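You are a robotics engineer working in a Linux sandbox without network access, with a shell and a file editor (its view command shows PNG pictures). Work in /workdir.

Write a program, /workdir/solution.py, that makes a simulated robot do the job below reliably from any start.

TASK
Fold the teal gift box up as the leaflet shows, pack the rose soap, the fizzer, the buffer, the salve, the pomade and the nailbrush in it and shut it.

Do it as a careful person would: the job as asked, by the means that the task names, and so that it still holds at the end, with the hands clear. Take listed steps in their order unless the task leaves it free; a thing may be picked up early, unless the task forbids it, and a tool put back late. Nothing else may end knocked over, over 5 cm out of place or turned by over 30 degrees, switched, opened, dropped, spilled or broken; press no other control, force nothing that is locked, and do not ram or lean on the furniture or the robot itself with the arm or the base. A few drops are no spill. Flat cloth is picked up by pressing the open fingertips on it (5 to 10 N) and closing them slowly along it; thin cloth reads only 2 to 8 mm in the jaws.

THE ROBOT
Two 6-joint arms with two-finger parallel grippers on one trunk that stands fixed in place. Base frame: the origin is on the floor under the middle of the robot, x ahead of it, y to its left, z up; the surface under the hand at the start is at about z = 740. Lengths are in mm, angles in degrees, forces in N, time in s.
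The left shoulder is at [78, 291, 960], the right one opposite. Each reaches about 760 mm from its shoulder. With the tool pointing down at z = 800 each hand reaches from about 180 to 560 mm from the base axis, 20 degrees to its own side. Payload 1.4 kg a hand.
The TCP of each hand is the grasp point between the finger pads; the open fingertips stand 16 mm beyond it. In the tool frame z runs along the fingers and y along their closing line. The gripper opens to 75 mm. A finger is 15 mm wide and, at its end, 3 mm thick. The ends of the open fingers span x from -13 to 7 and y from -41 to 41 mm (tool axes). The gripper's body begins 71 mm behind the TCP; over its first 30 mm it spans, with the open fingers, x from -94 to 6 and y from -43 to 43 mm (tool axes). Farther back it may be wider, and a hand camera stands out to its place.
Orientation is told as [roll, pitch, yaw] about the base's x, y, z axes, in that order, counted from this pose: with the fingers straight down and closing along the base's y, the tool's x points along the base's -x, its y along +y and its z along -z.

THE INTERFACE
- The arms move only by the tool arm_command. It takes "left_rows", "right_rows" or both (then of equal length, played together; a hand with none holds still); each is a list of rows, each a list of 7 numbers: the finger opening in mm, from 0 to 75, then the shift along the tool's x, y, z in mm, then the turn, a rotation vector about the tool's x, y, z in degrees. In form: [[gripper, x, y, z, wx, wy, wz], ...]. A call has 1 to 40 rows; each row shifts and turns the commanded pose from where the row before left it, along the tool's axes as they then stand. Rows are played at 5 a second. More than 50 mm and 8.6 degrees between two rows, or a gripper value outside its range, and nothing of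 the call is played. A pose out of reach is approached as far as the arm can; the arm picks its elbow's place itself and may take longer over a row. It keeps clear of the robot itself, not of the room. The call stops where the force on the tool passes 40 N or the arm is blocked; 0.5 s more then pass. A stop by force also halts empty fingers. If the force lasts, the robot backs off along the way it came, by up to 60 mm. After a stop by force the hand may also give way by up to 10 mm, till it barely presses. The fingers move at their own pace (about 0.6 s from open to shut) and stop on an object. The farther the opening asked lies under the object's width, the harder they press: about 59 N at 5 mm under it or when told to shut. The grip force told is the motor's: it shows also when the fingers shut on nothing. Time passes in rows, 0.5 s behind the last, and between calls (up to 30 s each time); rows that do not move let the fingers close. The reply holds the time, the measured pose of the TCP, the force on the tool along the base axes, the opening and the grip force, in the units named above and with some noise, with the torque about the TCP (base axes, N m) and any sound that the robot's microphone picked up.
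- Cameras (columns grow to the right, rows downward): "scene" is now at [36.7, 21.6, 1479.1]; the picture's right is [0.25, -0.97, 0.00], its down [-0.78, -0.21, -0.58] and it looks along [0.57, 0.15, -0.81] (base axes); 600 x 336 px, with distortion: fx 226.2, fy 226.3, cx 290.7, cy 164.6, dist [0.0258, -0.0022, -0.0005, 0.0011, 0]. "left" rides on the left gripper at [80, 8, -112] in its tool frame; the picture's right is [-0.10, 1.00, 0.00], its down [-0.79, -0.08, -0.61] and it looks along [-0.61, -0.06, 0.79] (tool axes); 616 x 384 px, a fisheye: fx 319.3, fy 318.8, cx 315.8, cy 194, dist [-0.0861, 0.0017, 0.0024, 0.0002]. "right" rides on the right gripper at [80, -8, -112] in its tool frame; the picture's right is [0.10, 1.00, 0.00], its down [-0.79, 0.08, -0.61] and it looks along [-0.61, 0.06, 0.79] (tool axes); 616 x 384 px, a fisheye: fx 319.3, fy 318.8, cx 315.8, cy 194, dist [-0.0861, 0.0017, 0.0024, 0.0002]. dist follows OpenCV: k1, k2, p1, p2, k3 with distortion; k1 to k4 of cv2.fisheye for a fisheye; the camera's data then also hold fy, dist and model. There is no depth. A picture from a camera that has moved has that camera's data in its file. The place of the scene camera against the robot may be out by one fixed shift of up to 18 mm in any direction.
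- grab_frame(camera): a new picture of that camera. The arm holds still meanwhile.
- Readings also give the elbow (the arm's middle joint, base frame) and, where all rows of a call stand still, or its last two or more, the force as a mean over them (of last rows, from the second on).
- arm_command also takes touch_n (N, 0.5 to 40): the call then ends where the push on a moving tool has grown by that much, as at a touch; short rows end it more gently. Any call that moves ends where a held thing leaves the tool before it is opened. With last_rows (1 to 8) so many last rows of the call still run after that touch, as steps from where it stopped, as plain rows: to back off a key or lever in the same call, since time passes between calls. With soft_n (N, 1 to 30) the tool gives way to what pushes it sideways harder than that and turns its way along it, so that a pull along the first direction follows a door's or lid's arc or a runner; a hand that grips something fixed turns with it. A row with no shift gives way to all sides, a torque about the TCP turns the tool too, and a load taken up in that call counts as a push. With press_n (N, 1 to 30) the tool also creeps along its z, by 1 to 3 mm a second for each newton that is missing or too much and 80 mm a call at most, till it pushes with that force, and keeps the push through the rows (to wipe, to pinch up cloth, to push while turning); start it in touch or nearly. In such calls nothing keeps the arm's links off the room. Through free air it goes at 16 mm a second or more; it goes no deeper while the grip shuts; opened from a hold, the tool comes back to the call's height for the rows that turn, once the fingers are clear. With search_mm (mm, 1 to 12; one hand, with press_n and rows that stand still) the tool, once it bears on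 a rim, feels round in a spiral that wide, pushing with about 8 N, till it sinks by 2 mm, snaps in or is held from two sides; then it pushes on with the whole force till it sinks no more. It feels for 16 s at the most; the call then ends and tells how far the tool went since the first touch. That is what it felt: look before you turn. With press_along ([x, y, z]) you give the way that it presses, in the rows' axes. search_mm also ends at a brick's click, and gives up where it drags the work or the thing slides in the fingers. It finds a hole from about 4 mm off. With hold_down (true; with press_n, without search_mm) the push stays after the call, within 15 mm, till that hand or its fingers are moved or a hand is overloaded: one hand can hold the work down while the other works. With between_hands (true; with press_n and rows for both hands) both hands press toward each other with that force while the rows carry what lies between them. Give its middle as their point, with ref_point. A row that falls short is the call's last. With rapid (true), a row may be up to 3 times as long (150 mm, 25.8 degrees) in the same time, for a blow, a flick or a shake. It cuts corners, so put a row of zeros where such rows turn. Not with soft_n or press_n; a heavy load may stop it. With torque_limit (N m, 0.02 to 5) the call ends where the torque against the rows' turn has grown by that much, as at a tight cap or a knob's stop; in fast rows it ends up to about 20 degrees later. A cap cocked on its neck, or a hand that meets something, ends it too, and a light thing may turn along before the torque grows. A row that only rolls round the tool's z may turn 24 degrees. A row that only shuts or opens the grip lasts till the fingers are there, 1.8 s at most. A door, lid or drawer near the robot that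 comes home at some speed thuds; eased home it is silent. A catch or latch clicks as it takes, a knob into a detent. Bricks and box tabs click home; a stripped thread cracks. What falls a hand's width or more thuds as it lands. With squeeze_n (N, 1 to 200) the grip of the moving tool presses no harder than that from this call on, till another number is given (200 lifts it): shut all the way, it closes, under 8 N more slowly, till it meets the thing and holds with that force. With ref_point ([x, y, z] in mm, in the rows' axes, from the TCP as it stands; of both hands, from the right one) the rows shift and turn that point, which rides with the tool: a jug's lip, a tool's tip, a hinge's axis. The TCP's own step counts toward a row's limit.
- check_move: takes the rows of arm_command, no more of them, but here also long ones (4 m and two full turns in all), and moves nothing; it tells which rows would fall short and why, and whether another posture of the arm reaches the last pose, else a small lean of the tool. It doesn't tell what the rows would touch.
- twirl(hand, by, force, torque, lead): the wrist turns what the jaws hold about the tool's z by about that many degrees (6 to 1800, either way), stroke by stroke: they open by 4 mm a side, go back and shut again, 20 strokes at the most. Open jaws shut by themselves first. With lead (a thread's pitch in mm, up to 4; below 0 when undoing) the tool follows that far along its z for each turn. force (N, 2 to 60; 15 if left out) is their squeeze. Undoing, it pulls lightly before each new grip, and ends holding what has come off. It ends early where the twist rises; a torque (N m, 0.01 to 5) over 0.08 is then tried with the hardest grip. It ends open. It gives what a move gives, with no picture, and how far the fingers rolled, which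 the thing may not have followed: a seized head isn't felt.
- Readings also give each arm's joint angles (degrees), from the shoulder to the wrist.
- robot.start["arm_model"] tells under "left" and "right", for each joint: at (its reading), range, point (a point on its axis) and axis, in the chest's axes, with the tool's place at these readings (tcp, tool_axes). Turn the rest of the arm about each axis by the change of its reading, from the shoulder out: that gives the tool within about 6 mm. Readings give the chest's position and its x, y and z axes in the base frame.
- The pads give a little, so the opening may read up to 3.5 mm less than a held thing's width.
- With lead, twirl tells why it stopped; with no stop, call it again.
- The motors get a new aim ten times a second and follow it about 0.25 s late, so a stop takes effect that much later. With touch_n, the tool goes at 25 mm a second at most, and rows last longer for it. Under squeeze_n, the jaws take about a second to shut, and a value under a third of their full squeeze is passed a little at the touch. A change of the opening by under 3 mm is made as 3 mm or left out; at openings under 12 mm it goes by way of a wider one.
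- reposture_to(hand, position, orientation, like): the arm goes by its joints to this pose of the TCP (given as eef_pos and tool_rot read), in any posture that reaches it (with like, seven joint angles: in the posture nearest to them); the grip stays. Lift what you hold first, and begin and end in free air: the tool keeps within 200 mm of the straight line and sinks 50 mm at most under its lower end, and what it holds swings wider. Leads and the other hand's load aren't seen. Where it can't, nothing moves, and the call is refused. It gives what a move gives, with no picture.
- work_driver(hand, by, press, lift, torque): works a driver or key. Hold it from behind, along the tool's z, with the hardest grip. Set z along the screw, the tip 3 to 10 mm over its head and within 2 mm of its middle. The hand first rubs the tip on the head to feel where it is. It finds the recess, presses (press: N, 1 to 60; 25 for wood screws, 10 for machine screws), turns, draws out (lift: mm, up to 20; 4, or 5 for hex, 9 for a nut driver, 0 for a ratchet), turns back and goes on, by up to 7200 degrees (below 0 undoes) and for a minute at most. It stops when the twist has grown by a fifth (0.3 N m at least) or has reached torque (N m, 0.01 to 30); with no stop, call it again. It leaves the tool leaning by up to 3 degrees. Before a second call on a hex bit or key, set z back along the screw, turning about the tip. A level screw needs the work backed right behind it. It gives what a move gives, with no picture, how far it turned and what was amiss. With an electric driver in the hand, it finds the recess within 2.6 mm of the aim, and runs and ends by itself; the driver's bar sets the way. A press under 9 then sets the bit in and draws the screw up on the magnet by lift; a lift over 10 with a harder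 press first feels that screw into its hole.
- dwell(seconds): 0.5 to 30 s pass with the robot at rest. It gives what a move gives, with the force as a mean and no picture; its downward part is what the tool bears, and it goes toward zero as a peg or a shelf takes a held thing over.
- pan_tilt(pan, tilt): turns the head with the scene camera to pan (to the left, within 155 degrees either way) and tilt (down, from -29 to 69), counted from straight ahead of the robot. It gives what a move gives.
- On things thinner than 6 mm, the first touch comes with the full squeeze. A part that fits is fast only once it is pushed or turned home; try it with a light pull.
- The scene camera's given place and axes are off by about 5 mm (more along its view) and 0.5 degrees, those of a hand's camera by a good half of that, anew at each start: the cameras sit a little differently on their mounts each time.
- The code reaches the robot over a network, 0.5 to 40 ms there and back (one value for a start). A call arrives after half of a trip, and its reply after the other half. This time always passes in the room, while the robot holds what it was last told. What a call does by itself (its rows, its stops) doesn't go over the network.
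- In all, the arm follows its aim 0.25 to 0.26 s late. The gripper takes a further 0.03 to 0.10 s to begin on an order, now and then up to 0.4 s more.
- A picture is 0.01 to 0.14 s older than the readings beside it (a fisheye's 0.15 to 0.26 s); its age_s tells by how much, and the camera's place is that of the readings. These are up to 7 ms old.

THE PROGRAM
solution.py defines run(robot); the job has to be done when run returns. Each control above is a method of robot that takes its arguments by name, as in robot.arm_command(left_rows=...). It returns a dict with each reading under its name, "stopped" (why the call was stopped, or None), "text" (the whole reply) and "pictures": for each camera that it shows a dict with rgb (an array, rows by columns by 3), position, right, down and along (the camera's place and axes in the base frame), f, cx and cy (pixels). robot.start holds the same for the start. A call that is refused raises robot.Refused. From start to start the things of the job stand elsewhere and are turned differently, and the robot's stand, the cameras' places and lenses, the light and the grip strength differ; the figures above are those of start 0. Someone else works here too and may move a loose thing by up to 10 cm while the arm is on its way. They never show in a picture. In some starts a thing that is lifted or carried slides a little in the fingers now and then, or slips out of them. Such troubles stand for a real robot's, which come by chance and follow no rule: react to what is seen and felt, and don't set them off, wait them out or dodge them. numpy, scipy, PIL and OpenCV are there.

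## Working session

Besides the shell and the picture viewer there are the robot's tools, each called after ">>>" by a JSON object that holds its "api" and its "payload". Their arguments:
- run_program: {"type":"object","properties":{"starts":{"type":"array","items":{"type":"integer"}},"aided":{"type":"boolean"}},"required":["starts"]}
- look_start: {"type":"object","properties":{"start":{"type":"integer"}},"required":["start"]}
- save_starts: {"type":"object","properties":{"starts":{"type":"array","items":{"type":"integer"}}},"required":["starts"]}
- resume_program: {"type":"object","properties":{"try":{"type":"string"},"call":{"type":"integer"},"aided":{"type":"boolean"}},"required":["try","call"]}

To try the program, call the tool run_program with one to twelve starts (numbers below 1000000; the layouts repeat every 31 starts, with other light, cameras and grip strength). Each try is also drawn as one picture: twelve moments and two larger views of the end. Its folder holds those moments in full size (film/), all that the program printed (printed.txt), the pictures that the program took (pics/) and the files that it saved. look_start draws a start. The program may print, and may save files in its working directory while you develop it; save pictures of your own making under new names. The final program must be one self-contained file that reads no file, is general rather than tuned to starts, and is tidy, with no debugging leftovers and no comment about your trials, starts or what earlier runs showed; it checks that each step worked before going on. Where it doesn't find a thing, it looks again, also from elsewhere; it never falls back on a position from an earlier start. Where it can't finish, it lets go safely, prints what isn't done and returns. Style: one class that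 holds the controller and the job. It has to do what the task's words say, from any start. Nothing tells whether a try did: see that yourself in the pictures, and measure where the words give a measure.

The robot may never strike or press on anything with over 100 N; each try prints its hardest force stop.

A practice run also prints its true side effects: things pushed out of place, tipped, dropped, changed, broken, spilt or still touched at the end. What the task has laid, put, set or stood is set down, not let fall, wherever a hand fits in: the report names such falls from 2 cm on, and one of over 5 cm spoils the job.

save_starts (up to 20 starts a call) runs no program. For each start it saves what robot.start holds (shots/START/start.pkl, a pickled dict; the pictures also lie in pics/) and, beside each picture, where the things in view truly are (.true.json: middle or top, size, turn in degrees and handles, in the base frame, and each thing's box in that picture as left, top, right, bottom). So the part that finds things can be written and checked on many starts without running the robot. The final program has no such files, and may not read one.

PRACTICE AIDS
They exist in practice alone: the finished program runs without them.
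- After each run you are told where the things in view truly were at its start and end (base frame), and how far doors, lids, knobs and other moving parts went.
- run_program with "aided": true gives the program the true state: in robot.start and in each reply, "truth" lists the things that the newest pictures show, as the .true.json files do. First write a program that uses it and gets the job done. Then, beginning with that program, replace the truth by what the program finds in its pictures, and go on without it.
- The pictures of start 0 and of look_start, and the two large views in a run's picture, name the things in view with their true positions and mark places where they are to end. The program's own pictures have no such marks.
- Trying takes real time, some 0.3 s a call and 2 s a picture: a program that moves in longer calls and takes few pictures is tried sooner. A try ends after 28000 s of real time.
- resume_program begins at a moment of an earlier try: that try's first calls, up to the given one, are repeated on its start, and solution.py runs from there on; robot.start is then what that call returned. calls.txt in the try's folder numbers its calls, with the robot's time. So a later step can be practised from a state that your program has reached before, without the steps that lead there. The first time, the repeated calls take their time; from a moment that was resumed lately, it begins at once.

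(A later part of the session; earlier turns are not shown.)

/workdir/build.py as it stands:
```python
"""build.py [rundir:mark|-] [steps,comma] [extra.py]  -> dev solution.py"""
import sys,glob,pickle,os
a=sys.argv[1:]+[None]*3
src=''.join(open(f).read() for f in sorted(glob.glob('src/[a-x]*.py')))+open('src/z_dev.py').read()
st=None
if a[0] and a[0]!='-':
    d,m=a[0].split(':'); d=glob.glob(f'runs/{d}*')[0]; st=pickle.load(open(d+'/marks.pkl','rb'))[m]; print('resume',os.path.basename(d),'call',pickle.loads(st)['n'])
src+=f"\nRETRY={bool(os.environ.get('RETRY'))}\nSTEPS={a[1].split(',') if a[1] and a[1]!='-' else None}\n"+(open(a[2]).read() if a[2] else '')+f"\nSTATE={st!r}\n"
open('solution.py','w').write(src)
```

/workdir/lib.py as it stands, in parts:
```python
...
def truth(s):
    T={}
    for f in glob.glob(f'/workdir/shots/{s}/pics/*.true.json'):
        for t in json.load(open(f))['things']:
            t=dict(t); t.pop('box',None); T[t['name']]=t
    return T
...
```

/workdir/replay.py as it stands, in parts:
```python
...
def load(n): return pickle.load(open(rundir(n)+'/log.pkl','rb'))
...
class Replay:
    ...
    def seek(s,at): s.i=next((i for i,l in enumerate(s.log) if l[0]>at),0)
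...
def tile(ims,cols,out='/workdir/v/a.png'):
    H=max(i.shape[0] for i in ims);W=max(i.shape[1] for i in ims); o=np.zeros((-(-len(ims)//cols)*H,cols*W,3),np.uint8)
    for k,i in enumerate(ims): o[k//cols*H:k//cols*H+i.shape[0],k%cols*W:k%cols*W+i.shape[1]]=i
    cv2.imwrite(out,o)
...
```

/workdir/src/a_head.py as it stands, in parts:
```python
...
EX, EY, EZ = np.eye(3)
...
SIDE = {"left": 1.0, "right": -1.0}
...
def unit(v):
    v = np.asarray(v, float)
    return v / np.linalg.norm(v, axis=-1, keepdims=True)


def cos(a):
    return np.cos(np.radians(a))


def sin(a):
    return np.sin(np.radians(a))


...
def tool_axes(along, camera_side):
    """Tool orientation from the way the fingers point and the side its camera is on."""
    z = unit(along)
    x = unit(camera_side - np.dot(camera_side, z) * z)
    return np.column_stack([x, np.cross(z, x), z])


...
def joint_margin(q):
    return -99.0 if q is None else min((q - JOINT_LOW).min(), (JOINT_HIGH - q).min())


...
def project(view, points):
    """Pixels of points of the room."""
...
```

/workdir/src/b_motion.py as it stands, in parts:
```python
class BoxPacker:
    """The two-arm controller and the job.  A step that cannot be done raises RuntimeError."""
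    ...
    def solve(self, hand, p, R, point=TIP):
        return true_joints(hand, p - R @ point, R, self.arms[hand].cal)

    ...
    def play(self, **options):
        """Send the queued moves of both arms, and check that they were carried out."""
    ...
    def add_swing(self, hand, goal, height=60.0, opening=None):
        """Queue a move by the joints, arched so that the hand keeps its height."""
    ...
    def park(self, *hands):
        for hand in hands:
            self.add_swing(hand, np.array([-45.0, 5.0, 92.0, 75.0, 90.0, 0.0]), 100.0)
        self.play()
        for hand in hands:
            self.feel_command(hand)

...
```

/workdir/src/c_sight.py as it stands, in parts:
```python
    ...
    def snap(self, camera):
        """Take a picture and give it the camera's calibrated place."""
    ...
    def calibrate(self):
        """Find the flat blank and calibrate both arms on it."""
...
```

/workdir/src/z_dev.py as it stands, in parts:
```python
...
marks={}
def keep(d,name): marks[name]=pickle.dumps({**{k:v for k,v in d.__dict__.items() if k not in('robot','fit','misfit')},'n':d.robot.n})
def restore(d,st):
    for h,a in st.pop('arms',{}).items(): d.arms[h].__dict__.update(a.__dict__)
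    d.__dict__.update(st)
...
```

```bash
cd /workdir && python3 - <<'E'
import pickle,glob
s,log=pickle.load(open(glob.glob('runs/054_start17*')[0]+'/log.pkl','rb'))
for n,k,a,o in log:
    p=[t for t in o.get('truth',[]) if t['name']=='pomade']
    if p: print(n,p); break
E
python3 - <<'E'
import cv2,numpy as np
ims=[]
for s in range(31):
    i=cv2.imread(f'/workdir/shots/{s}/pics/000_scene.png')[20:270,130:530]; i=cv2.resize(i,None,fx=.64,fy=.64,interpolation=cv2.INTER_AREA); cv2.putText(i,str(s),(3,14),0,.5,(0,255,255),1); ims.append(i)
ims=ims[1:]
cv2.imwrite('/workdir/v/a.png',np.vstack([np.hstack(ims[k:k+6]) for k in range(0,30,6)]))
E
```

```text
8 [{'name': 'pomade', 'centre': [750.0, 245.0, 749.0], 'size': [42.0, 42.0, 19.0], 'yaw': -99.0, 'tilt': 0, 'foot_top_z': [740.0, 759.0]}]
```

View /workdir/v/a.png

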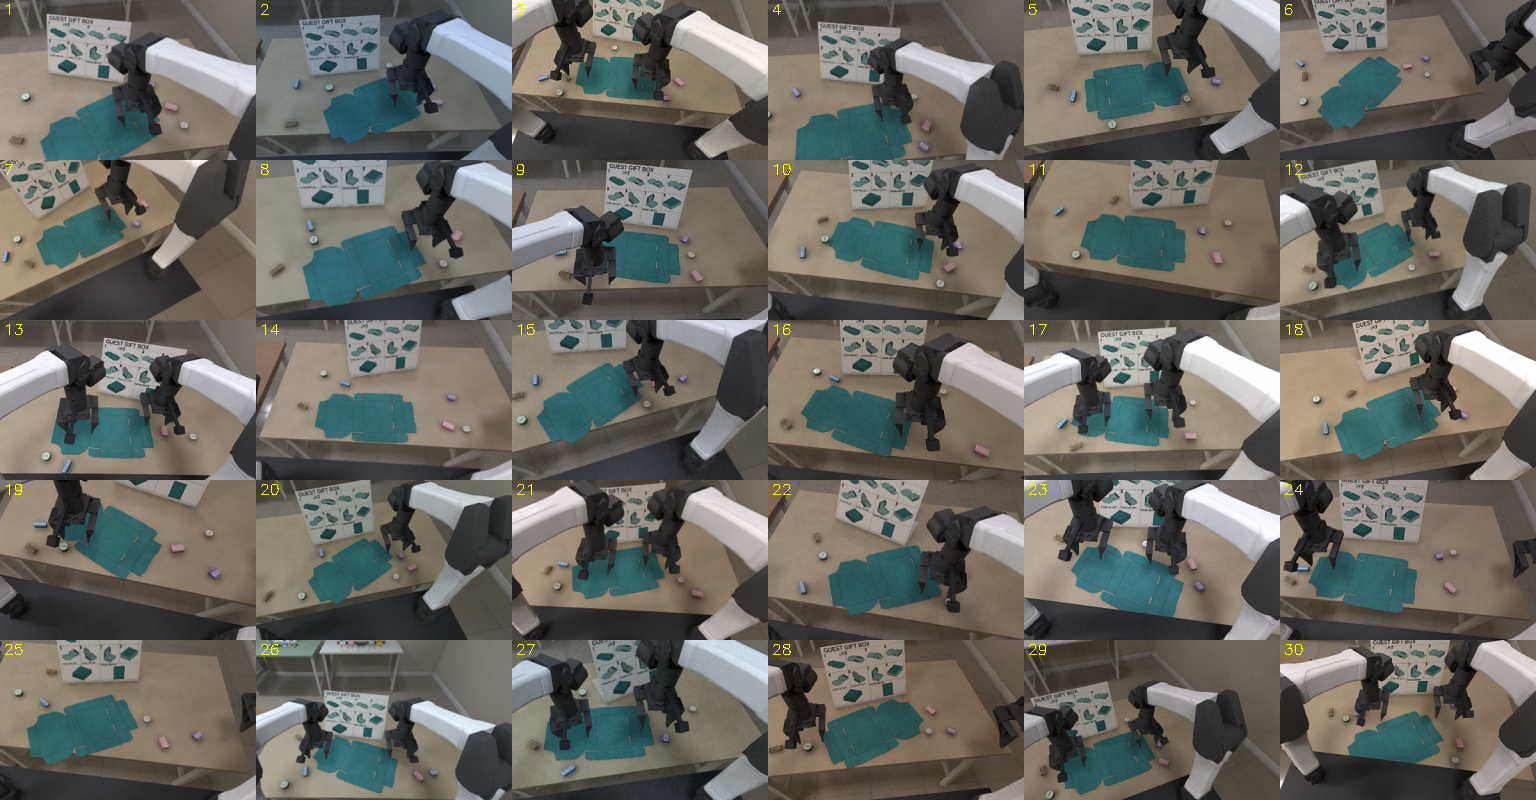

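```bash
cd /workdir && cat > e5.py <<'E'
QUIET=True
NAMES=['rose soap','fizzer','buffer','salve','pomade','nailbrush']
def exp(d):
    d.calibrate()
    T={}
    for pan,tilt in ((0,48),(0,62)):
        d.reading=d.robot.pan_tilt(pan=pan,tilt=tilt); keep(d,'scene%d'%tilt); d.snap('scene')
        T.update({t['name']:t for t in d.robot.log[-1][3]['truth']})
    for hand in SIDE:
        for n in NAMES:
            c=np.array(T[n]['centre'])
            if c[1]*SIDE[hand]<=0: continue
            out=unit((c-[60,300*SIDE[hand],0])*[1,1,0])
            for pitch,back in [(p,0) for p in range(0,41,5)]+[(40,b) for b in range(20,200,20)]:
                R=tool_axes(out*sin(pitch)-EZ*cos(pitch),-out)
                q=d.solve(hand,c-R[:,2]*75-out*back,R)
                if joint_margin(q)>8 and (pitch>=25 or c[0]<520 or abs(c[1])>330): break
            d.add_swing(hand,q,opening=75.0); d.play(); keep(d,n); d.snap(hand)
        d.park(hand)
E
python3 build.py - exp e5.py
```

```text
(no output)
```

>>> {"api": "run_program", "payload": {"starts": [9,23,25,27,30,5], "aided": true}}

```text
start 9: the program ran to its end; ended at 229 s after 117 calls; force stops 0; side effects: none; picture: runs/071_start9/film.png
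truly, at the start (base frame, mm): teal gift box middle [508.0, -153.0, 741.0], turned -10.0 degrees; rose soap middle [376.0, -388.0, 750.0], turned -158.0 degrees; teal gift box inside top [509.0, -151.0, 743.0], turned -10.0 degrees; fizzer middle [592.0, -390.0, 750.0], turned -36.0 degrees; buffer middle [524.0, 260.0, 750.0], turned -82.0 degrees; salve middle [492.0, -395.0, 749.0], turned 113.0 degrees; pomade middle [770.0, 147.0, 749.0], turned 130.0 degrees; nailbrush middle [405.0, 222.0, 750.0], turned 69.0 degrees; teal gift box left back ear middle [408.0, -28.0, 741.0], turned to 0.0 degrees (shut 90.0, open 0.0); teal gift box left lid wing middle [436.0, 74.0, 741.0], turned to 0.0 degrees (shut 90.0, open 0.0); teal gift box left side middle [389.0, -132.0, 741.0], turned to 0.0 degrees (shut 90.0, open 0.0); teal gift box lid middle [544.0, 52.0, 741.0], turned to 0.0 degrees (shut 90.0, open 0.0); teal gift box back wall middle [527.0, -48.0, 741.0], turned to -0.0 degrees (shut 90.0, open 0.0); teal gift box left front ear middle [371.0, -237.0, 741.0], turned to -0.0 degrees (shut 90.0, open 0.0); teal gift box lid flap middle [561.0, 147.0, 741.0], turned to 0.0 degrees (shut 90.0, open 0.0); teal gift box inner wall middle [480.0, -312.0, 741.0], turned to 0.0 degrees (shut 90.0, open 0.0)
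truly, at the end (base frame, mm): teal gift box middle [508.0, -153.0, 741.0], turned -10.0 degrees; rose soap middle [376.0, -388.0, 750.0], turned -158.0 degrees; teal gift box inside top [509.0, -151.0, 743.0], turned -10.0 degrees; fizzer middle [592.0, -390.0, 750.0], turned -36.0 degrees; buffer middle [524.0, 260.0, 750.0], turned -82.0 degrees; salve middle [492.0, -395.0, 749.0], turned 113.0 degrees; pomade middle [770.0, 147.0, 749.0], turned 130.0 degrees; nailbrush middle [405.0, 222.0, 750.0], turned 69.0 degrees; teal gift box left front ear middle [371.0, -237.0, 741.0], turned to -0.0 degrees (shut 90.0, open 0.0); teal gift box inner wall middle [480.0, -312.0, 741.0], turned to 0.0 degrees (shut 90.0, open 0.0); teal gift box wall top middle [485.0, -285.0, 741.0], turned to -0.0 degrees (shut 90.0, open 0.0); teal gift box front wall middle [490.0, -257.0, 741.0], turned to -0.0 degrees (shut 90.0, open 0.0)
truly, parts that move: teal gift box left back ear turns from 90 (shut) to 0 (open) degrees: 0 at the start, 0 to 0 on the way, 0 at the end; teal gift box left lid wing turns from 90 (shut) to 0 (open) degrees: 0 at the start, 0 to 0 on the way, 0 at the end; teal gift box left side turns from 90 (shut) to 0 (open) degrees: 0 at the start, 0 to 0 on the way, 0 at the end; teal gift box lid turns from 90 (shut) to 0 (open) degrees: 0 at the start, 0 to 0 on the way, 0 at the end; teal gift box back wall turns from 90 (shut) to 0 (open) degrees: -0 at the start, -0 to -0 on the way, -0 at the end; teal gift box left front ear turns from 90 (shut) to 0 (open) degrees: -0 at the start, -0 to -0 on the way, -0 at the end; teal gift box lid flap turns from 90 (shut) to 0 (open) degrees: 0 at the start, 0 to 0 on the way, 0 at the end; teal gift box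 inner wall turns from 90 (shut) to 0 (open) degrees: 0 at the start, 0 to 0 on the way, 0 at the end
== exp from call 0 t=0
 found 8 [ 516.8 -155.2  740. ] yaw-10.2 box=508,-153,y-10,t0
 cal left True 12 1.02 [ 1.1 -0.4  1.2 -3.3  2.6  1.1 -0.3 -2.   1.1 -0.3 -1.3  0.1  0.   0.4  0.6  0.3  0.  -0.1  2.2  0.2 -4.9]
 found 50 [ 516.8 -155.2  740. ] yaw-10.2 
 cal right True 12 1.12 [-0.1 -0.8  0.6 -1.3  1.   1.1  3.9  2.1 -0.9 -0.2 -0.9  0.1  0.   0.5  0.8  0.  -0.1 -0.1  1.9  0.2  0.1]
 found 91 [ 516.8 -155.2  740. ] yaw-10.2 
== end 117
last {'box': array([ 508., -153.,  -10.,    0.])}

start 23: the program ran to its end; ended at 244 s after 118 calls; force stops 0; side effects: none; picture: runs/071_start23/film.png
truly, at the start (base frame, mm): teal gift box middle [322.0, -19.0, 741.0], turned -17.0 degrees; rose soap middle [451.0, -259.0, 750.0], turned -160.0 degrees; teal gift box inside top [322.0, -17.0, 743.0], turned -17.0 degrees; fizzer middle [342.0, -286.0, 750.0], turned 41.0 degrees; buffer middle [554.0, 273.0, 750.0], turned 144.0 degrees; salve middle [539.0, -29.0, 749.0], turned -43.0 degrees; pomade middle [429.0, 356.0, 749.0], turned -35.0 degrees; nailbrush middle [518.0, 419.0, 750.0], turned -116.0 degrees; teal gift box front wall middle [291.0, -120.0, 741.0], turned to -0.0 degrees (shut 90.0, open 0.0); teal gift box wall top middle [283.0, -147.0, 741.0], turned to -0.0 degrees (shut 90.0, open 0.0); teal gift box inner wall middle [274.0, -173.0, 741.0], turned to 0.0 degrees (shut 90.0, open 0.0); teal gift box right front ear middle [406.0, -157.0, 741.0], turned to -0.0 degrees (shut 90.0, open 0.0); teal gift box right side middle [438.0, -54.0, 741.0], turned to 0.0 degrees (shut 90.0, open 0.0); teal gift box left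 front ear middle [175.0, -86.0, 741.0], turned to -0.0 degrees (shut 90.0, open 0.0); teal gift box left side middle [206.0, 17.0, 741.0], turned to 0.0 degrees (shut 90.0, open 0.0); teal gift box left lid wing middle [278.0, 215.0, 741.0], turned to 0.0 degrees (shut 90.0, open 0.0)
truly, at the end (base frame, mm): teal gift box middle [322.0, -19.0, 741.0], turned -17.0 degrees; rose soap middle [451.0, -259.0, 750.0], turned -160.0 degrees; teal gift box inside top [322.0, -17.0, 743.0], turned -17.0 degrees; fizzer middle [342.0, -286.0, 750.0], turned 41.0 degrees; buffer middle [554.0, 273.0, 750.0], turned 144.0 degrees; salve middle [539.0, -29.0, 749.0], turned -43.0 degrees; pomade middle [429.0, 356.0, 749.0], turned -35.0 degrees; nailbrush middle [518.0, 419.0, 750.0], turned -116.0 degrees; teal gift box lid flap middle [411.0, 272.0, 741.0], turned to 0.0 degrees (shut 90.0, open 0.0); teal gift box left lid wing middle [278.0, 215.0, 741.0], turned to 0.0 degrees (shut 90.0, open 0.0); teal gift box inner wall middle [274.0, -173.0, 741.0], turned to 0.0 degrees (shut 90.0, open 0.0); teal gift box lid middle [383.0, 179.0, 741.0], turned to 0.0 degrees (shut 90.0, open 0.0); teal gift box wall top middle [283.0, -147.0, 741.0], turned to -0.0 degrees (shut 90.0, open 0.0)
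truly, parts that move: teal gift box front wall turns from 90 (shut) to 0 (open) degrees: -0 at the start, -0 to -0 on the way, -0 at the end; teal gift box wall top turns from 90 (shut) to 0 (open) degrees: -0 at the start, -0 to -0 on the way, -0 at the end; teal gift box inner wall turns from 90 (shut) to 0 (open) degrees: 0 at the start, 0 to 0 on the way, 0 at the end; teal gift box right front ear turns from 90 (shut) to 0 (open) degrees: -0 at the start, -0 to -0 on the way, -0 at the end; teal gift box right side turns from 90 (shut) to 0 (open) degrees: 0 at the start, 0 to 0 on the way, 0 at the end; teal gift box left front ear turns from 90 (shut) to 0 (open) degrees: -0 at the start, -0 to -0 on the way, -0 at the end; teal gift box left side turns from 90 (shut) to 0 (open) degrees: 0 at the start, 0 to 0 on the way, 0 at the end; teal gift box left lid wing turns from 90 (shut) to 0 (open) degrees: 0 at the start, 0 to 0 on the way, 0 at the end
== exp from call 0 t=0
 found 8 [328.9  -7.1 740. ] yaw-16.7 box=322,-19,y-17,t0
 cal left True 12 1.12 [-0.4  0.4  0.   1.   0.3 -2.5  9.8  6.6 -2.3  0.  -1.3  0.1  0.1  0.5  0.8  0.2 -0.  -0.   2.3  1.2 -3.3]
 found 51 [328.8  -7.1 740. ] yaw-16.7 
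 cal right True 12 1.30 [ 0.5  1.1 -0.5 -0.8 -0.4  0.4  7.7  9.3  1.8  0.1 -1.2  0.   0.2  0.5  1.  -0.1  0.  -0.   1.  -2.2  1.9]
 found 92 [328.8  -7.1 740. ] yaw-16.7 
== end 118
last {'box': array([322., -19., -17.,   0.])}

start 25: the program ran to its end; ended at 232 s after 116 calls; force stops 0; side effects: none; picture: runs/071_start25/film.png
truly, at the start (base frame, mm): teal gift box middle [446.0, 75.0, 741.0], turned 25.0 degrees; rose soap middle [371.0, -243.0, 750.0], turned 20.0 degrees; teal gift box inside top [445.0, 77.0, 743.0], turned 25.0 degrees; fizzer middle [424.0, -398.0, 750.0], turned 136.0 degrees; buffer middle [530.0, 355.0, 750.0], turned -126.0 degrees; salve middle [489.0, -169.0, 749.0], turned 91.0 degrees; pomade middle [577.0, 507.0, 749.0], turned -163.0 degrees; nailbrush middle [753.0, 376.0, 750.0], turned 85.0 degrees; teal gift box lid flap middle [316.0, 350.0, 741.0], turned to 0.0 degrees (shut 90.0, open 0.0); teal gift box right lid wing middle [456.0, 313.0, 741.0], turned to 0.0 degrees (shut 90.0, open 0.0); teal gift box lid middle [357.0, 263.0, 741.0], turned to -0.0 degrees (shut 90.0, open 0.0); teal gift box left lid wing middle [256.0, 218.0, 741.0], turned to 0.0 degrees (shut 90.0, open 0.0)
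truly, at the end (base frame, mm): teal gift box middle [446.0, 75.0, 741.0], turned 25.0 degrees; rose soap middle [371.0, -243.0, 750.0], turned 20.0 degrees; teal gift box inside top [445.0, 77.0, 743.0], turned 25.0 degrees; fizzer middle [424.0, -398.0, 750.0], turned 136.0 degrees; buffer middle [530.0, 355.0, 750.0], turned -126.0 degrees; salve middle [489.0, -169.0, 749.0], turned 91.0 degrees; pomade middle [577.0, 507.0, 749.0], turned -163.0 degrees; nailbrush middle [753.0, 376.0, 750.0], turned 85.0 degrees; teal gift box lid flap middle [316.0, 350.0, 741.0], turned to 0.0 degrees (shut 90.0, open 0.0); teal gift box lid middle [357.0, 263.0, 741.0], turned to -0.0 degrees (shut 90.0, open 0.0); teal gift box right lid wing middle [456.0, 313.0, 741.0], turned to 0.0 degrees (shut 90.0, open 0.0); teal gift box left lid wing middle [256.0, 218.0, 741.0], turned to 0.0 degrees (shut 90.0, open 0.0); teal gift box back wall middle [401.0, 171.0, 741.0], turned to -0.0 degrees (shut 90.0, open 0.0)
truly, parts that move: teal gift box lid flap turns from 90 (shut) to 0 (open) degrees: 0 at the start, 0 to 0 on the way, 0 at the end; teal gift box right lid wing turns from 90 (shut) to 0 (open) degrees: 0 at the start, 0 to 0 on the way, 0 at the end; teal gift box lid turns from 90 (shut) to 0 (open) degrees: -0 at the start, -0 to -0 on the way, -0 at the end; teal gift box left lid wing turns from 90 (shut) to 0 (open) degrees: 0 at the start, 0 to 0 on the way, 0 at the end; teal gift box back wall turns from 90 (shut) to 0 (open) degrees: -0 at the start, -0 to -0 on the way, -0 at the end; teal gift box left back ear turns from 90 (shut) to 0 (open) degrees: 0 at the start, 0 to 0 on the way, 0 at the end; teal gift box left side turns from 90 (shut) to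 0 (open) degrees: 0 at the start, 0 to 0 on the way, 0 at the end; teal gift box right back ear turns from 90 (shut) to 0 (open) degrees: 0 at the start, 0 to 0 on the way, 0 at the end
== exp from call 0 t=0
 found 8 [453.   88.5 740. ] yaw25.2 box=446,75,y25,t0
 cal left True 12 1.12 [ 0.   0.3 -0.1 -0.3 -0.5 -0.3  6.3 15.   0.2  0.  -1.1  0.   0.1  0.6  0.7  0.1  0.4  0.2  2.1  0.1 -0.2]
 found 49 [453.   88.5 740. ] yaw25.2 
 cal right True 12 1.14 [-0.4 -1.   1.5  0.3 -1.5 -2.3  9.5 15.6 -5.7 -0.  -1.5  0.1 -0.1  0.4  1.1  0.  -0.  -0.  -2.1  1.6  3.7]
 found 90 [453.   88.5 740. ] yaw25.2 
== end 116
last {'box': array([446.,  75.,  25.,   0.])}

start 27: the program ran to its end; ended at 246 s after 118 calls; force stops 0; side effects: none; picture: runs/071_start27/film.png
truly, at the start (base frame, mm): teal gift box middle [443.0, -57.0, 741.0], turned -4.0 degrees; rose soap middle [521.0, -359.0, 750.0], turned 127.0 degrees; teal gift box inside top [443.0, -56.0, 743.0], turned -4.0 degrees; fizzer middle [363.0, -293.0, 750.0], turned 160.0 degrees; buffer middle [272.0, 157.0, 750.0], turned -61.0 degrees; salve middle [506.0, -479.0, 749.0], turned -135.0 degrees; pomade middle [700.0, 76.0, 749.0], turned -127.0 degrees; nailbrush middle [420.0, 318.0, 750.0], turned -139.0 degrees; teal gift box left back ear middle [330.0, 57.0, 741.0], turned to 0.0 degrees (shut 90.0, open 0.0); teal gift box left lid wing middle [347.0, 160.0, 741.0], turned to 0.0 degrees (shut 90.0, open 0.0); teal gift box left side middle [322.0, -49.0, 741.0], turned to 0.0 degrees (shut 90.0, open 0.0); teal gift box back wall middle [450.0, 49.0, 741.0], turned to -0.0 degrees (shut 90.0, open 0.0); teal gift box lid middle [457.0, 149.0, 741.0], turned to 0.0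 degrees (shut 90.0, open 0.0); teal gift box left front ear middle [315.0, -156.0, 741.0], turned to -0.0 degrees (shut 90.0, open 0.0); teal gift box lid flap middle [464.0, 246.0, 741.0], turned to 0.0 degrees (shut 90.0, open 0.0); teal gift box wall top middle [434.0, -191.0, 741.0], turned to -0.0 degrees (shut 90.0, open 0.0)
truly, at the end (base frame, mm): teal gift box middle [443.0, -57.0, 741.0], turned -4.0 degrees; rose soap middle [521.0, -359.0, 750.0], turned 127.0 degrees; teal gift box inside top [443.0, -56.0, 743.0], turned -4.0 degrees; fizzer middle [363.0, -293.0, 750.0], turned 160.0 degrees; buffer middle [272.0, 157.0, 750.0], turned -61.0 degrees; salve middle [506.0, -479.0, 749.0], turned -135.0 degrees; pomade middle [700.0, 76.0, 749.0], turned -127.0 degrees; nailbrush middle [420.0, 318.0, 750.0], turned -139.0 degrees; teal gift box inner wall middle [432.0, -218.0, 741.0], turned to -0.0 degrees (shut 90.0, open 0.0); teal gift box lid flap middle [464.0, 246.0, 741.0], turned to 0.0 degrees (shut 90.0, open 0.0); teal gift box left front ear middle [315.0, -156.0, 741.0], turned to -0.0 degrees (shut 90.0, open 0.0); teal gift box wall top middle [434.0, -191.0, 741.0], turned to -0.0 degrees (shut 90.0, open 0.0); teal gift box left lid wing middle [347.0, 160.0, 741.0], turned to 0.0 degrees (shut 90.0, open 0.0)
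truly, parts that move: teal gift box left back ear turns from 90 (shut) to 0 (open) degrees: 0 at the start, 0 to 0 on the way, 0 at the end; teal gift box left lid wing turns from 90 (shut) to 0 (open) degrees: 0 at the start, 0 to 0 on the way, 0 at the end; teal gift box left side turns from 90 (shut) to 0 (open) degrees: 0 at the start, 0 to 0 on the way, 0 at the end; teal gift box back wall turns from 90 (shut) to 0 (open) degrees: -0 at the start, -0 to -0 on the way, -0 at the end; teal gift box lid turns from 90 (shut) to 0 (open) degrees: 0 at the start, 0 to 0 on the way, 0 at the end; teal gift box left front ear turns from 90 (shut) to 0 (open) degrees: -0 at the start, -0 to -0 on the way, -0 at the end; teal gift box lid flap turns from 90 (shut) to 0 (open) degrees: 0 at the start, 0 to 0 on the way, 0 at the end; teal gift box wall top turns from 90 (shut) to 0 (open) degrees: -0 at the start, -0 to -0 on the way, -0 at the end
== exp from call 0 t=0
 found 8 [442.1 -62.4 740. ] yaw-4.0 box=443,-57,y-4,t0
 cal left True 12 1.32 [ 0.1  0.1 -0.5 -1.6 -0.7  2.7 -6.8 -1.3 -0.2  0.1 -0.8  0.   0.2  0.3  1.  -0.1  0.3  0.2 -0.7  2.  -6.1]
 found 51 [442.  -62.3 740. ] yaw-4.0 
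 cal right True 12 1.24 [-0.9 -0.1  0.3 -0.3 -2.8  2.1 -0.4 -7.2 -0.1 -0.  -1.   0.   0.1  0.5  1.1  0.2  0.   0.  -0.4  0.2 -0.9]
 found 92 [442.  -62.2 740. ] yaw-4.0 
== end 118
last {'box': array([443., -57.,  -4.,   0.])}

start 30: the program ran to its end; ended at 222 s after 121 calls; force stops 0; side effects: none; picture: runs/071_start30/film.png
truly, at the start (base frame, mm): teal gift box middle [328.0, -76.0, 741.0], turned 29.0 degrees; rose soap middle [327.0, -360.0, 750.0], turned 6.0 degrees; teal gift box inside top [327.0, -74.0, 743.0], turned 29.0 degrees; fizzer middle [580.0, -359.0, 750.0], turned -53.0 degrees; buffer middle [447.0, 211.0, 750.0], turned 110.0 degrees; salve middle [231.0, -329.0, 749.0], turned -160.0 degrees; pomade middle [405.0, 289.0, 749.0], turned 28.0 degrees; nailbrush middle [440.0, 395.0, 750.0], turned 18.0 degrees; teal gift box right lid wing middle [322.0, 162.0, 741.0], turned to 0.0 degrees (shut 90.0, open 0.0); teal gift box right back ear middle [382.0, 76.0, 741.0], turned to 0.0 degrees (shut 90.0, open 0.0); teal gift box lid middle [227.0, 105.0, 741.0], turned to 0.0 degrees (shut 90.0, open 0.0); teal gift box back wall middle [276.0, 17.0, 741.0], turned to -0.0 degrees (shut 90.0, open 0.0); teal gift box wall top middle [394.0, -193.0, 741.0], turned to -0.0 degrees (shut 90.0, open 0.0); teal gift box front wall middle [380.0, -168.0, 741.0], turned to -0.0 degrees (shut 90.0, open 0.0); teal gift box inner wall middle [407.0, -217.0, 741.0], turned to -0.0 degrees (shut 90.0, open 0.0); teal gift box left front ear middle [275.0, -229.0, 741.0], turned to -0.0 degrees (shut 90.0, open 0.0)
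truly, at the end (base frame, mm): teal gift box middle [328.0, -76.0, 741.0], turned 29.0 degrees; rose soap middle [327.0, -360.0, 750.0], turned 6.0 degrees; teal gift box inside top [327.0, -74.0, 743.0], turned 29.0 degrees; fizzer middle [580.0, -359.0, 750.0], turned -53.0 degrees; buffer middle [447.0, 211.0, 750.0], turned 110.0 degrees; salve middle [231.0, -329.0, 749.0], turned -160.0 degrees; pomade middle [405.0, 289.0, 749.0], turned 28.0 degrees; nailbrush middle [440.0, 395.0, 750.0], turned 18.0 degrees; teal gift box inner wall middle [407.0, -217.0, 741.0], turned to -0.0 degrees (shut 90.0, open 0.0); teal gift box wall top middle [394.0, -193.0, 741.0], turned to -0.0 degrees (shut 90.0, open 0.0); teal gift box front wall middle [380.0, -168.0, 741.0], turned to -0.0 degrees (shut 90.0, open 0.0); teal gift box right front ear middle [486.0, -110.0, 741.0], turned to -0.0 degrees (shut 90.0, open 0.0); teal gift box left front ear middle [275.0, -229.0, 741.0], turned to -0.0 degrees (shut 90.0, open 0.0); leaflet middle [732.0, -41.0, 873.0], turned -81.0 degrees; teal gift box right side middle [434.0, -16.0, 741.0], turned to 0.0 degrees (shut 90.0, open 0.0); teal gift box left side middle [222.0, -135.0, 741.0], turned to 0.0 degrees (shut 90.0, open 0.0)
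truly, parts that move: teal gift box right lid wing turns from 90 (shut) to 0 (open) degrees: 0 at the start, 0 to 0 on the way, 0 at the end; teal gift box right back ear turns from 90 (shut) to 0 (open) degrees: 0 at the start, 0 to 0 on the way, 0 at the end; teal gift box lid turns from 90 (shut) to 0 (open) degrees: 0 at the start, 0 to 0 on the way, 0 at the end; teal gift box back wall turns from 90 (shut) to 0 (open) degrees: -0 at the start, -0 to -0 on the way, -0 at the end; teal gift box wall top turns from 90 (shut) to 0 (open) degrees: -0 at the start, -0 to -0 on the way, -0 at the end; teal gift box front wall turns from 90 (shut) to 0 (open) degrees: -0 at the start, -0 to -0 on the way, -0 at the end; teal gift box inner wall turns from 90 (shut) to 0 (open) degrees: -0 at the start, -0 to -0 on the way, -0 at the end; teal gift box left front ear turns from 90 (shut) to 0 (open) degrees: -0 at the start, -0 to -0 on the way, -0 at the end
== exp from call 0 t=0
 found 11 [335.9 -84.9 740. ] yaw29.1 box=328,-76,y29,t0
 cal left True 11 1.10 [-0.   0.3  0.1 -1.6 -0.1 -1.6  1.7 -8.4  1.9  0.1 -1.1  0.1  0.   0.6  0.5 -0.1 -0.1 -0.2  2.9 -0.4 -2.3]
 found 55 [335.9 -84.8 740. ] yaw29.1 
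 cal right True 12 3.32 [  0.7  -0.6   0.8   6.9   0.3   0.8  38.7 -11.2  -5.2   1.   -0.5   0.1   0.    0.2   0.9   0.1  -0.1  -0.1  -0.8  -1.4  -1.1]
 found 99 [335.9 -84.8 740. ] yaw29.2 
FAILED 121 RuntimeError('the right hand cannot reach') [('exp', 1436), ('add_swing', 631)]
last {'box': array([328., -76.,  29.,   0.])}

start 5: the program ran to its end; ended at 236 s after 118 calls; force stops 0; side effects: none; picture: runs/071_start5/film.png
truly, at the start (base frame, mm): teal gift box middle [433.0, -56.0, 741.0], turned -179.0 degrees; rose soap middle [587.0, -453.0, 750.0], turned -76.0 degrees; teal gift box inside top [433.0, -57.0, 743.0], turned -179.0 degrees; fizzer middle [392.0, -531.0, 750.0], turned 71.0 degrees; buffer middle [429.0, 189.0, 750.0], turned -11.0 degrees; salve middle [323.0, -353.0, 749.0], turned -65.0 degrees; pomade middle [256.0, 18.0, 749.0], turned 12.0 degrees; nailbrush middle [502.0, 289.0, 750.0], turned -123.0 degrees; teal gift box right lid wing middle [327.0, -268.0, 741.0], turned to 0.0 degrees (shut 90.0, open 0.0); teal gift box right back ear middle [315.0, -164.0, 741.0], turned to 0.0 degrees (shut 90.0, open 0.0); teal gift box lid middle [437.0, -263.0, 741.0], turned to 0.0 degrees (shut 90.0, open 0.0); teal gift box back wall middle [436.0, -162.0, 741.0], turned to -0.0 degrees (shut 90.0, open 0.0); teal gift box right side middle [312.0, -58.0, 741.0], turned to 0.0 degrees (shut 90.0, open 0.0); teal gift box lid flap middle [439.0, -359.0, 741.0], turned to 0.0 degrees (shut 90.0, open 0.0); teal gift box left lid wing middle [548.0, -264.0, 741.0], turned to 0.0 degrees (shut 90.0, open 0.0); teal gift box left back ear middle [556.0, -159.0, 741.0], turned to 0.0 degrees (shut 90.0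, open 0.0)
truly, at the end (base frame, mm): teal gift box middle [433.0, -56.0, 741.0], turned -179.0 degrees; rose soap middle [587.0, -453.0, 750.0], turned -76.0 degrees; teal gift box inside top [433.0, -57.0, 743.0], turned -179.0 degrees; fizzer middle [392.0, -531.0, 750.0], turned 71.0 degrees; buffer middle [429.0, 189.0, 750.0], turned -11.0 degrees; salve middle [323.0, -353.0, 749.0], turned -65.0 degrees; pomade middle [256.0, 18.0, 749.0], turned 12.0 degrees; nailbrush middle [502.0, 289.0, 750.0], turned -123.0 degrees; teal gift box lid flap middle [439.0, -359.0, 741.0], turned to 0.0 degrees (shut 90.0, open 0.0); teal gift box right lid wing middle [327.0, -268.0, 741.0], turned to 0.0 degrees (shut 90.0, open 0.0); teal gift box lid middle [437.0, -263.0, 741.0], turned to 0.0 degrees (shut 90.0, open 0.0); teal gift box right back ear middle [315.0, -164.0, 741.0], turned to 0.0 degrees (shut 90.0, open 0.0)
truly, parts that move: teal gift box right lid wing turns from 90 (shut) to 0 (open) degrees: 0 at the start, 0 to 0 on the way, 0 at the end; teal gift box right back ear turns from 90 (shut) to 0 (open) degrees: 0 at the start, 0 to 0 on the way, 0 at the end; teal gift box lid turns from 90 (shut) to 0 (open) degrees: 0 at the start, 0 to 0 on the way, 0 at the end; teal gift box back wall turns from 90 (shut) to 0 (open) degrees: -0 at the start, -0 to -0 on the way, -0 at the end; teal gift box right side turns from 90 (shut) to 0 (open) degrees: 0 at the start, 0 to 0 on the way, 0 at the end; teal gift box lid flap turns from 90 (shut) to 0 (open) degrees: 0 at the start, 0 to 0 on the way, 0 at the end; teal gift box left lid wing turns from 90 (shut) to 0 (open) degrees: 0 at the start, 0 to 0 on the way, 0 at the end; teal gift box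 left back ear turns from 90 (shut) to 0 (open) degrees: 0 at the start, 0 to 0 on the way, 0 at the end
== exp from call 0 t=0
 found 8 [427.6 -56.6 740. ] yaw-179.0 box=433,-56,y-179,t0
 cal left True 12 1.29 [ 0.3  0.5  0.5 -1.  -0.1  0.6 -8.  -0.1  0.2 -0.  -1.7  0.1 -0.   0.5  0.8 -0.1  0.  -0.  -0.5 -0.6 -5.5]
 found 51 [427.7 -56.6 740. ] yaw1.0 
 cal right True 12 1.54 [ -0.2  -0.3   0.4  -2.3  -0.1   0.7 -15.   -0.7  -1.    0.   -1.1   0.1   0.    0.5   0.7  -0.2  -0.1   0.   -2.8   1.9   4.6]
 found 92 [427.7 -56.5 740. ] yaw1.0 
== end 118
last {'box': array([ 433.,  -56., -179.,    0.])}
```

```bash
cd /workdir && python3 - <<'E'
import pickle,glob,cv2,numpy as np
for d in sorted(glob.glob('runs/071_*')+glob.glob('runs/054_*')+glob.glob('runs/059_*')):
    s,log=pickle.load(open(d+'/log.pkl','rb')); seen=[]
    for n,k,a,o in log:
        for t in o.get('truth',[]):
            if t['name']=='leaflet' and t not in seen: seen.append(t); print(d,n,t)
key=lambda x:int(x.split('/')[-1].split('_')[0])
ims=[]
for d in sorted(glob.glob('runs/071_*')):
    f=sorted(glob.glob(d+'/pics/*_scene.png'),key=key)[-1]; i=cv2.imread(f)[0:230,60:540]; i=cv2.resize(i,None,fx=1.4,fy=1.4,interpolation=cv2.INTER_CUBIC); cv2.putText(i,d[-7:],(3,14),0,.5,(0,255,255),1); ims.append(i)
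cv2.imwrite('/workdir/v/a.png',np.vstack([np.hstack(ims[k:k+2]) for k in range(0,6,2)]))
E
```

```text
runs/059_start31 685 {'name': 'leaflet', 'centre': [723.0, 20.0, 873.0], 'size': [420.0, 193.0, 265.0], 'yaw': -95.0, 'tilt': 0, 'foot_top_z': [740.0, 1005.0]}
runs/071_start23 99 {'name': 'leaflet', 'centre': [747.0, 26.0, 873.0], 'size': [420.0, 193.0, 265.0], 'yaw': -84.0, 'tilt': 0, 'foot_top_z': [740.0, 1005.0]}
runs/071_start25 103 {'name': 'leaflet', 'centre': [808.0, 100.0, 873.0], 'size': [420.0, 193.0, 265.0], 'yaw': -81.0, 'tilt': 0, 'foot_top_z': [740.0, 1005.0]}
runs/071_start27 109 {'name': 'leaflet', 'centre': [772.0, -210.0, 873.0], 'size': [420.0, 193.0, 265.0], 'yaw': -72.0, 'tilt': 0, 'foot_top_z': [740.0, 1005.0]}
runs/071_start30 119 {'name': 'leaflet', 'centre': [732.0, -41.0, 873.0], 'size': [420.0, 193.0, 265.0], 'yaw': -81.0, 'tilt': 0, 'foot_top_z': [740.0, 1005.0]}
runs/071_start9 111 {'name': 'leaflet', 'centre': [807.0, -180.0, 873.0], 'size': [420.0, 193.0, 265.0], 'yaw': -102.0, 'tilt': 0, 'foot_top_z': [740.0, 1005.0]}
```

View /workdir/v/a.png

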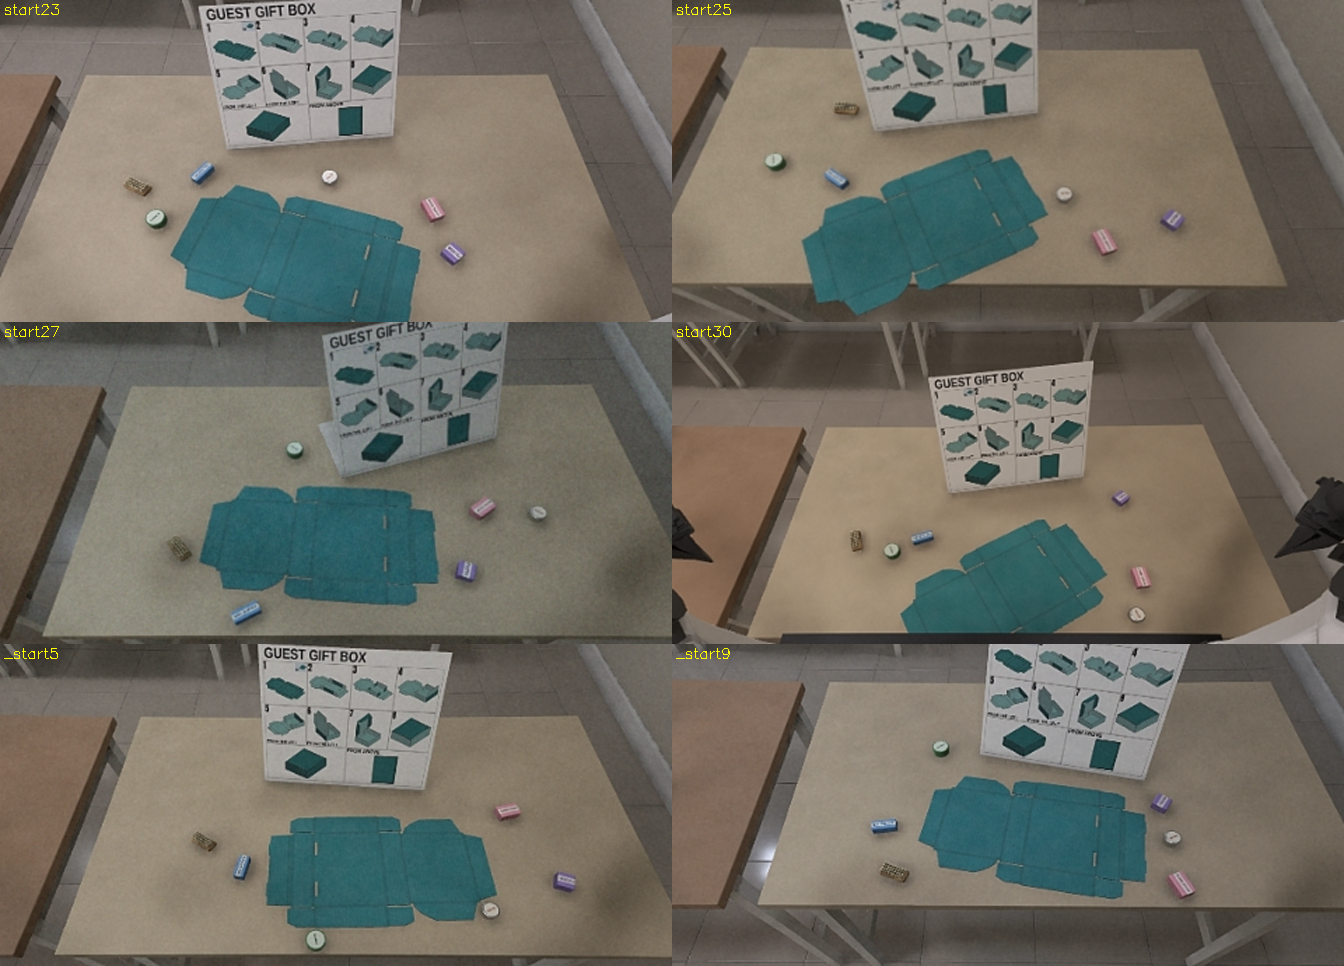

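```bash
cd /workdir && cat > items_data.py <<'E'
"""views of the item collection runs, with truth in the program's frame"""
exec(open('/workdir/replay.py').read())
NAMES=['rose soap','fizzer','buffer','salve','pomade','nailbrush']
def collect(pattern):
    out=[]
    for d in sorted(glob.glob('/workdir/runs/'+pattern)):
        n=d.split('/')[-1]; M=pickle.load(open(d+'/marks.pkl','rb')); r=Replay(n); T={}
        for _,k,a,o in r.log:
            if k=='grab_frame': T.update({t['name']:t for t in o.get('truth',[])})
        e=SimpleNamespace(name=n,views={},truth={})
        for m in ['scene48','scene62']+NAMES:
            if m not in M: continue
            st=pickle.loads(M[m]); c=st.pop('n'); b=BoxPacker(r); restore(b,st); r.seek(c)
            j=next(i for i in range(r.i,len(r.log)) if r.log[i][1]=='grab_frame')
            e.views[m]=b.snap(r.log[j][2]['camera']); e.d=b
        off=e.d.box[:2,3]-np.array(T['teal gift box']['centre'][:2])
        for m in NAMES: e.truth[m]=np.r_[T[m]['centre'][:2]+off,T[m]['yaw']]
        out.append(e)
    return out
E
sed -i 's#glob.glob(f./workdir/runs/{n}\*.)\[0\]#sorted(glob.glob(f"/workdir/runs/{n}*"))[0]#' replay.py
python3 - <<'E'
exec(open('/workdir/items_data.py').read())
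ims=[]
for e in collect('071_*'):
    for m in NAMES:
        if m not in e.views: ims.append(np.zeros((150,200,3),np.uint8)); continue
        v=e.views[m]; p=project(v,[*e.truth[m][:2],750]); ims.append(np.uint8(cv2.getRectSubPix(v.rgb,(200,150),tuple(p))[...,::-1]))
tile(ims,6)
E
```

```text
(no output)
```

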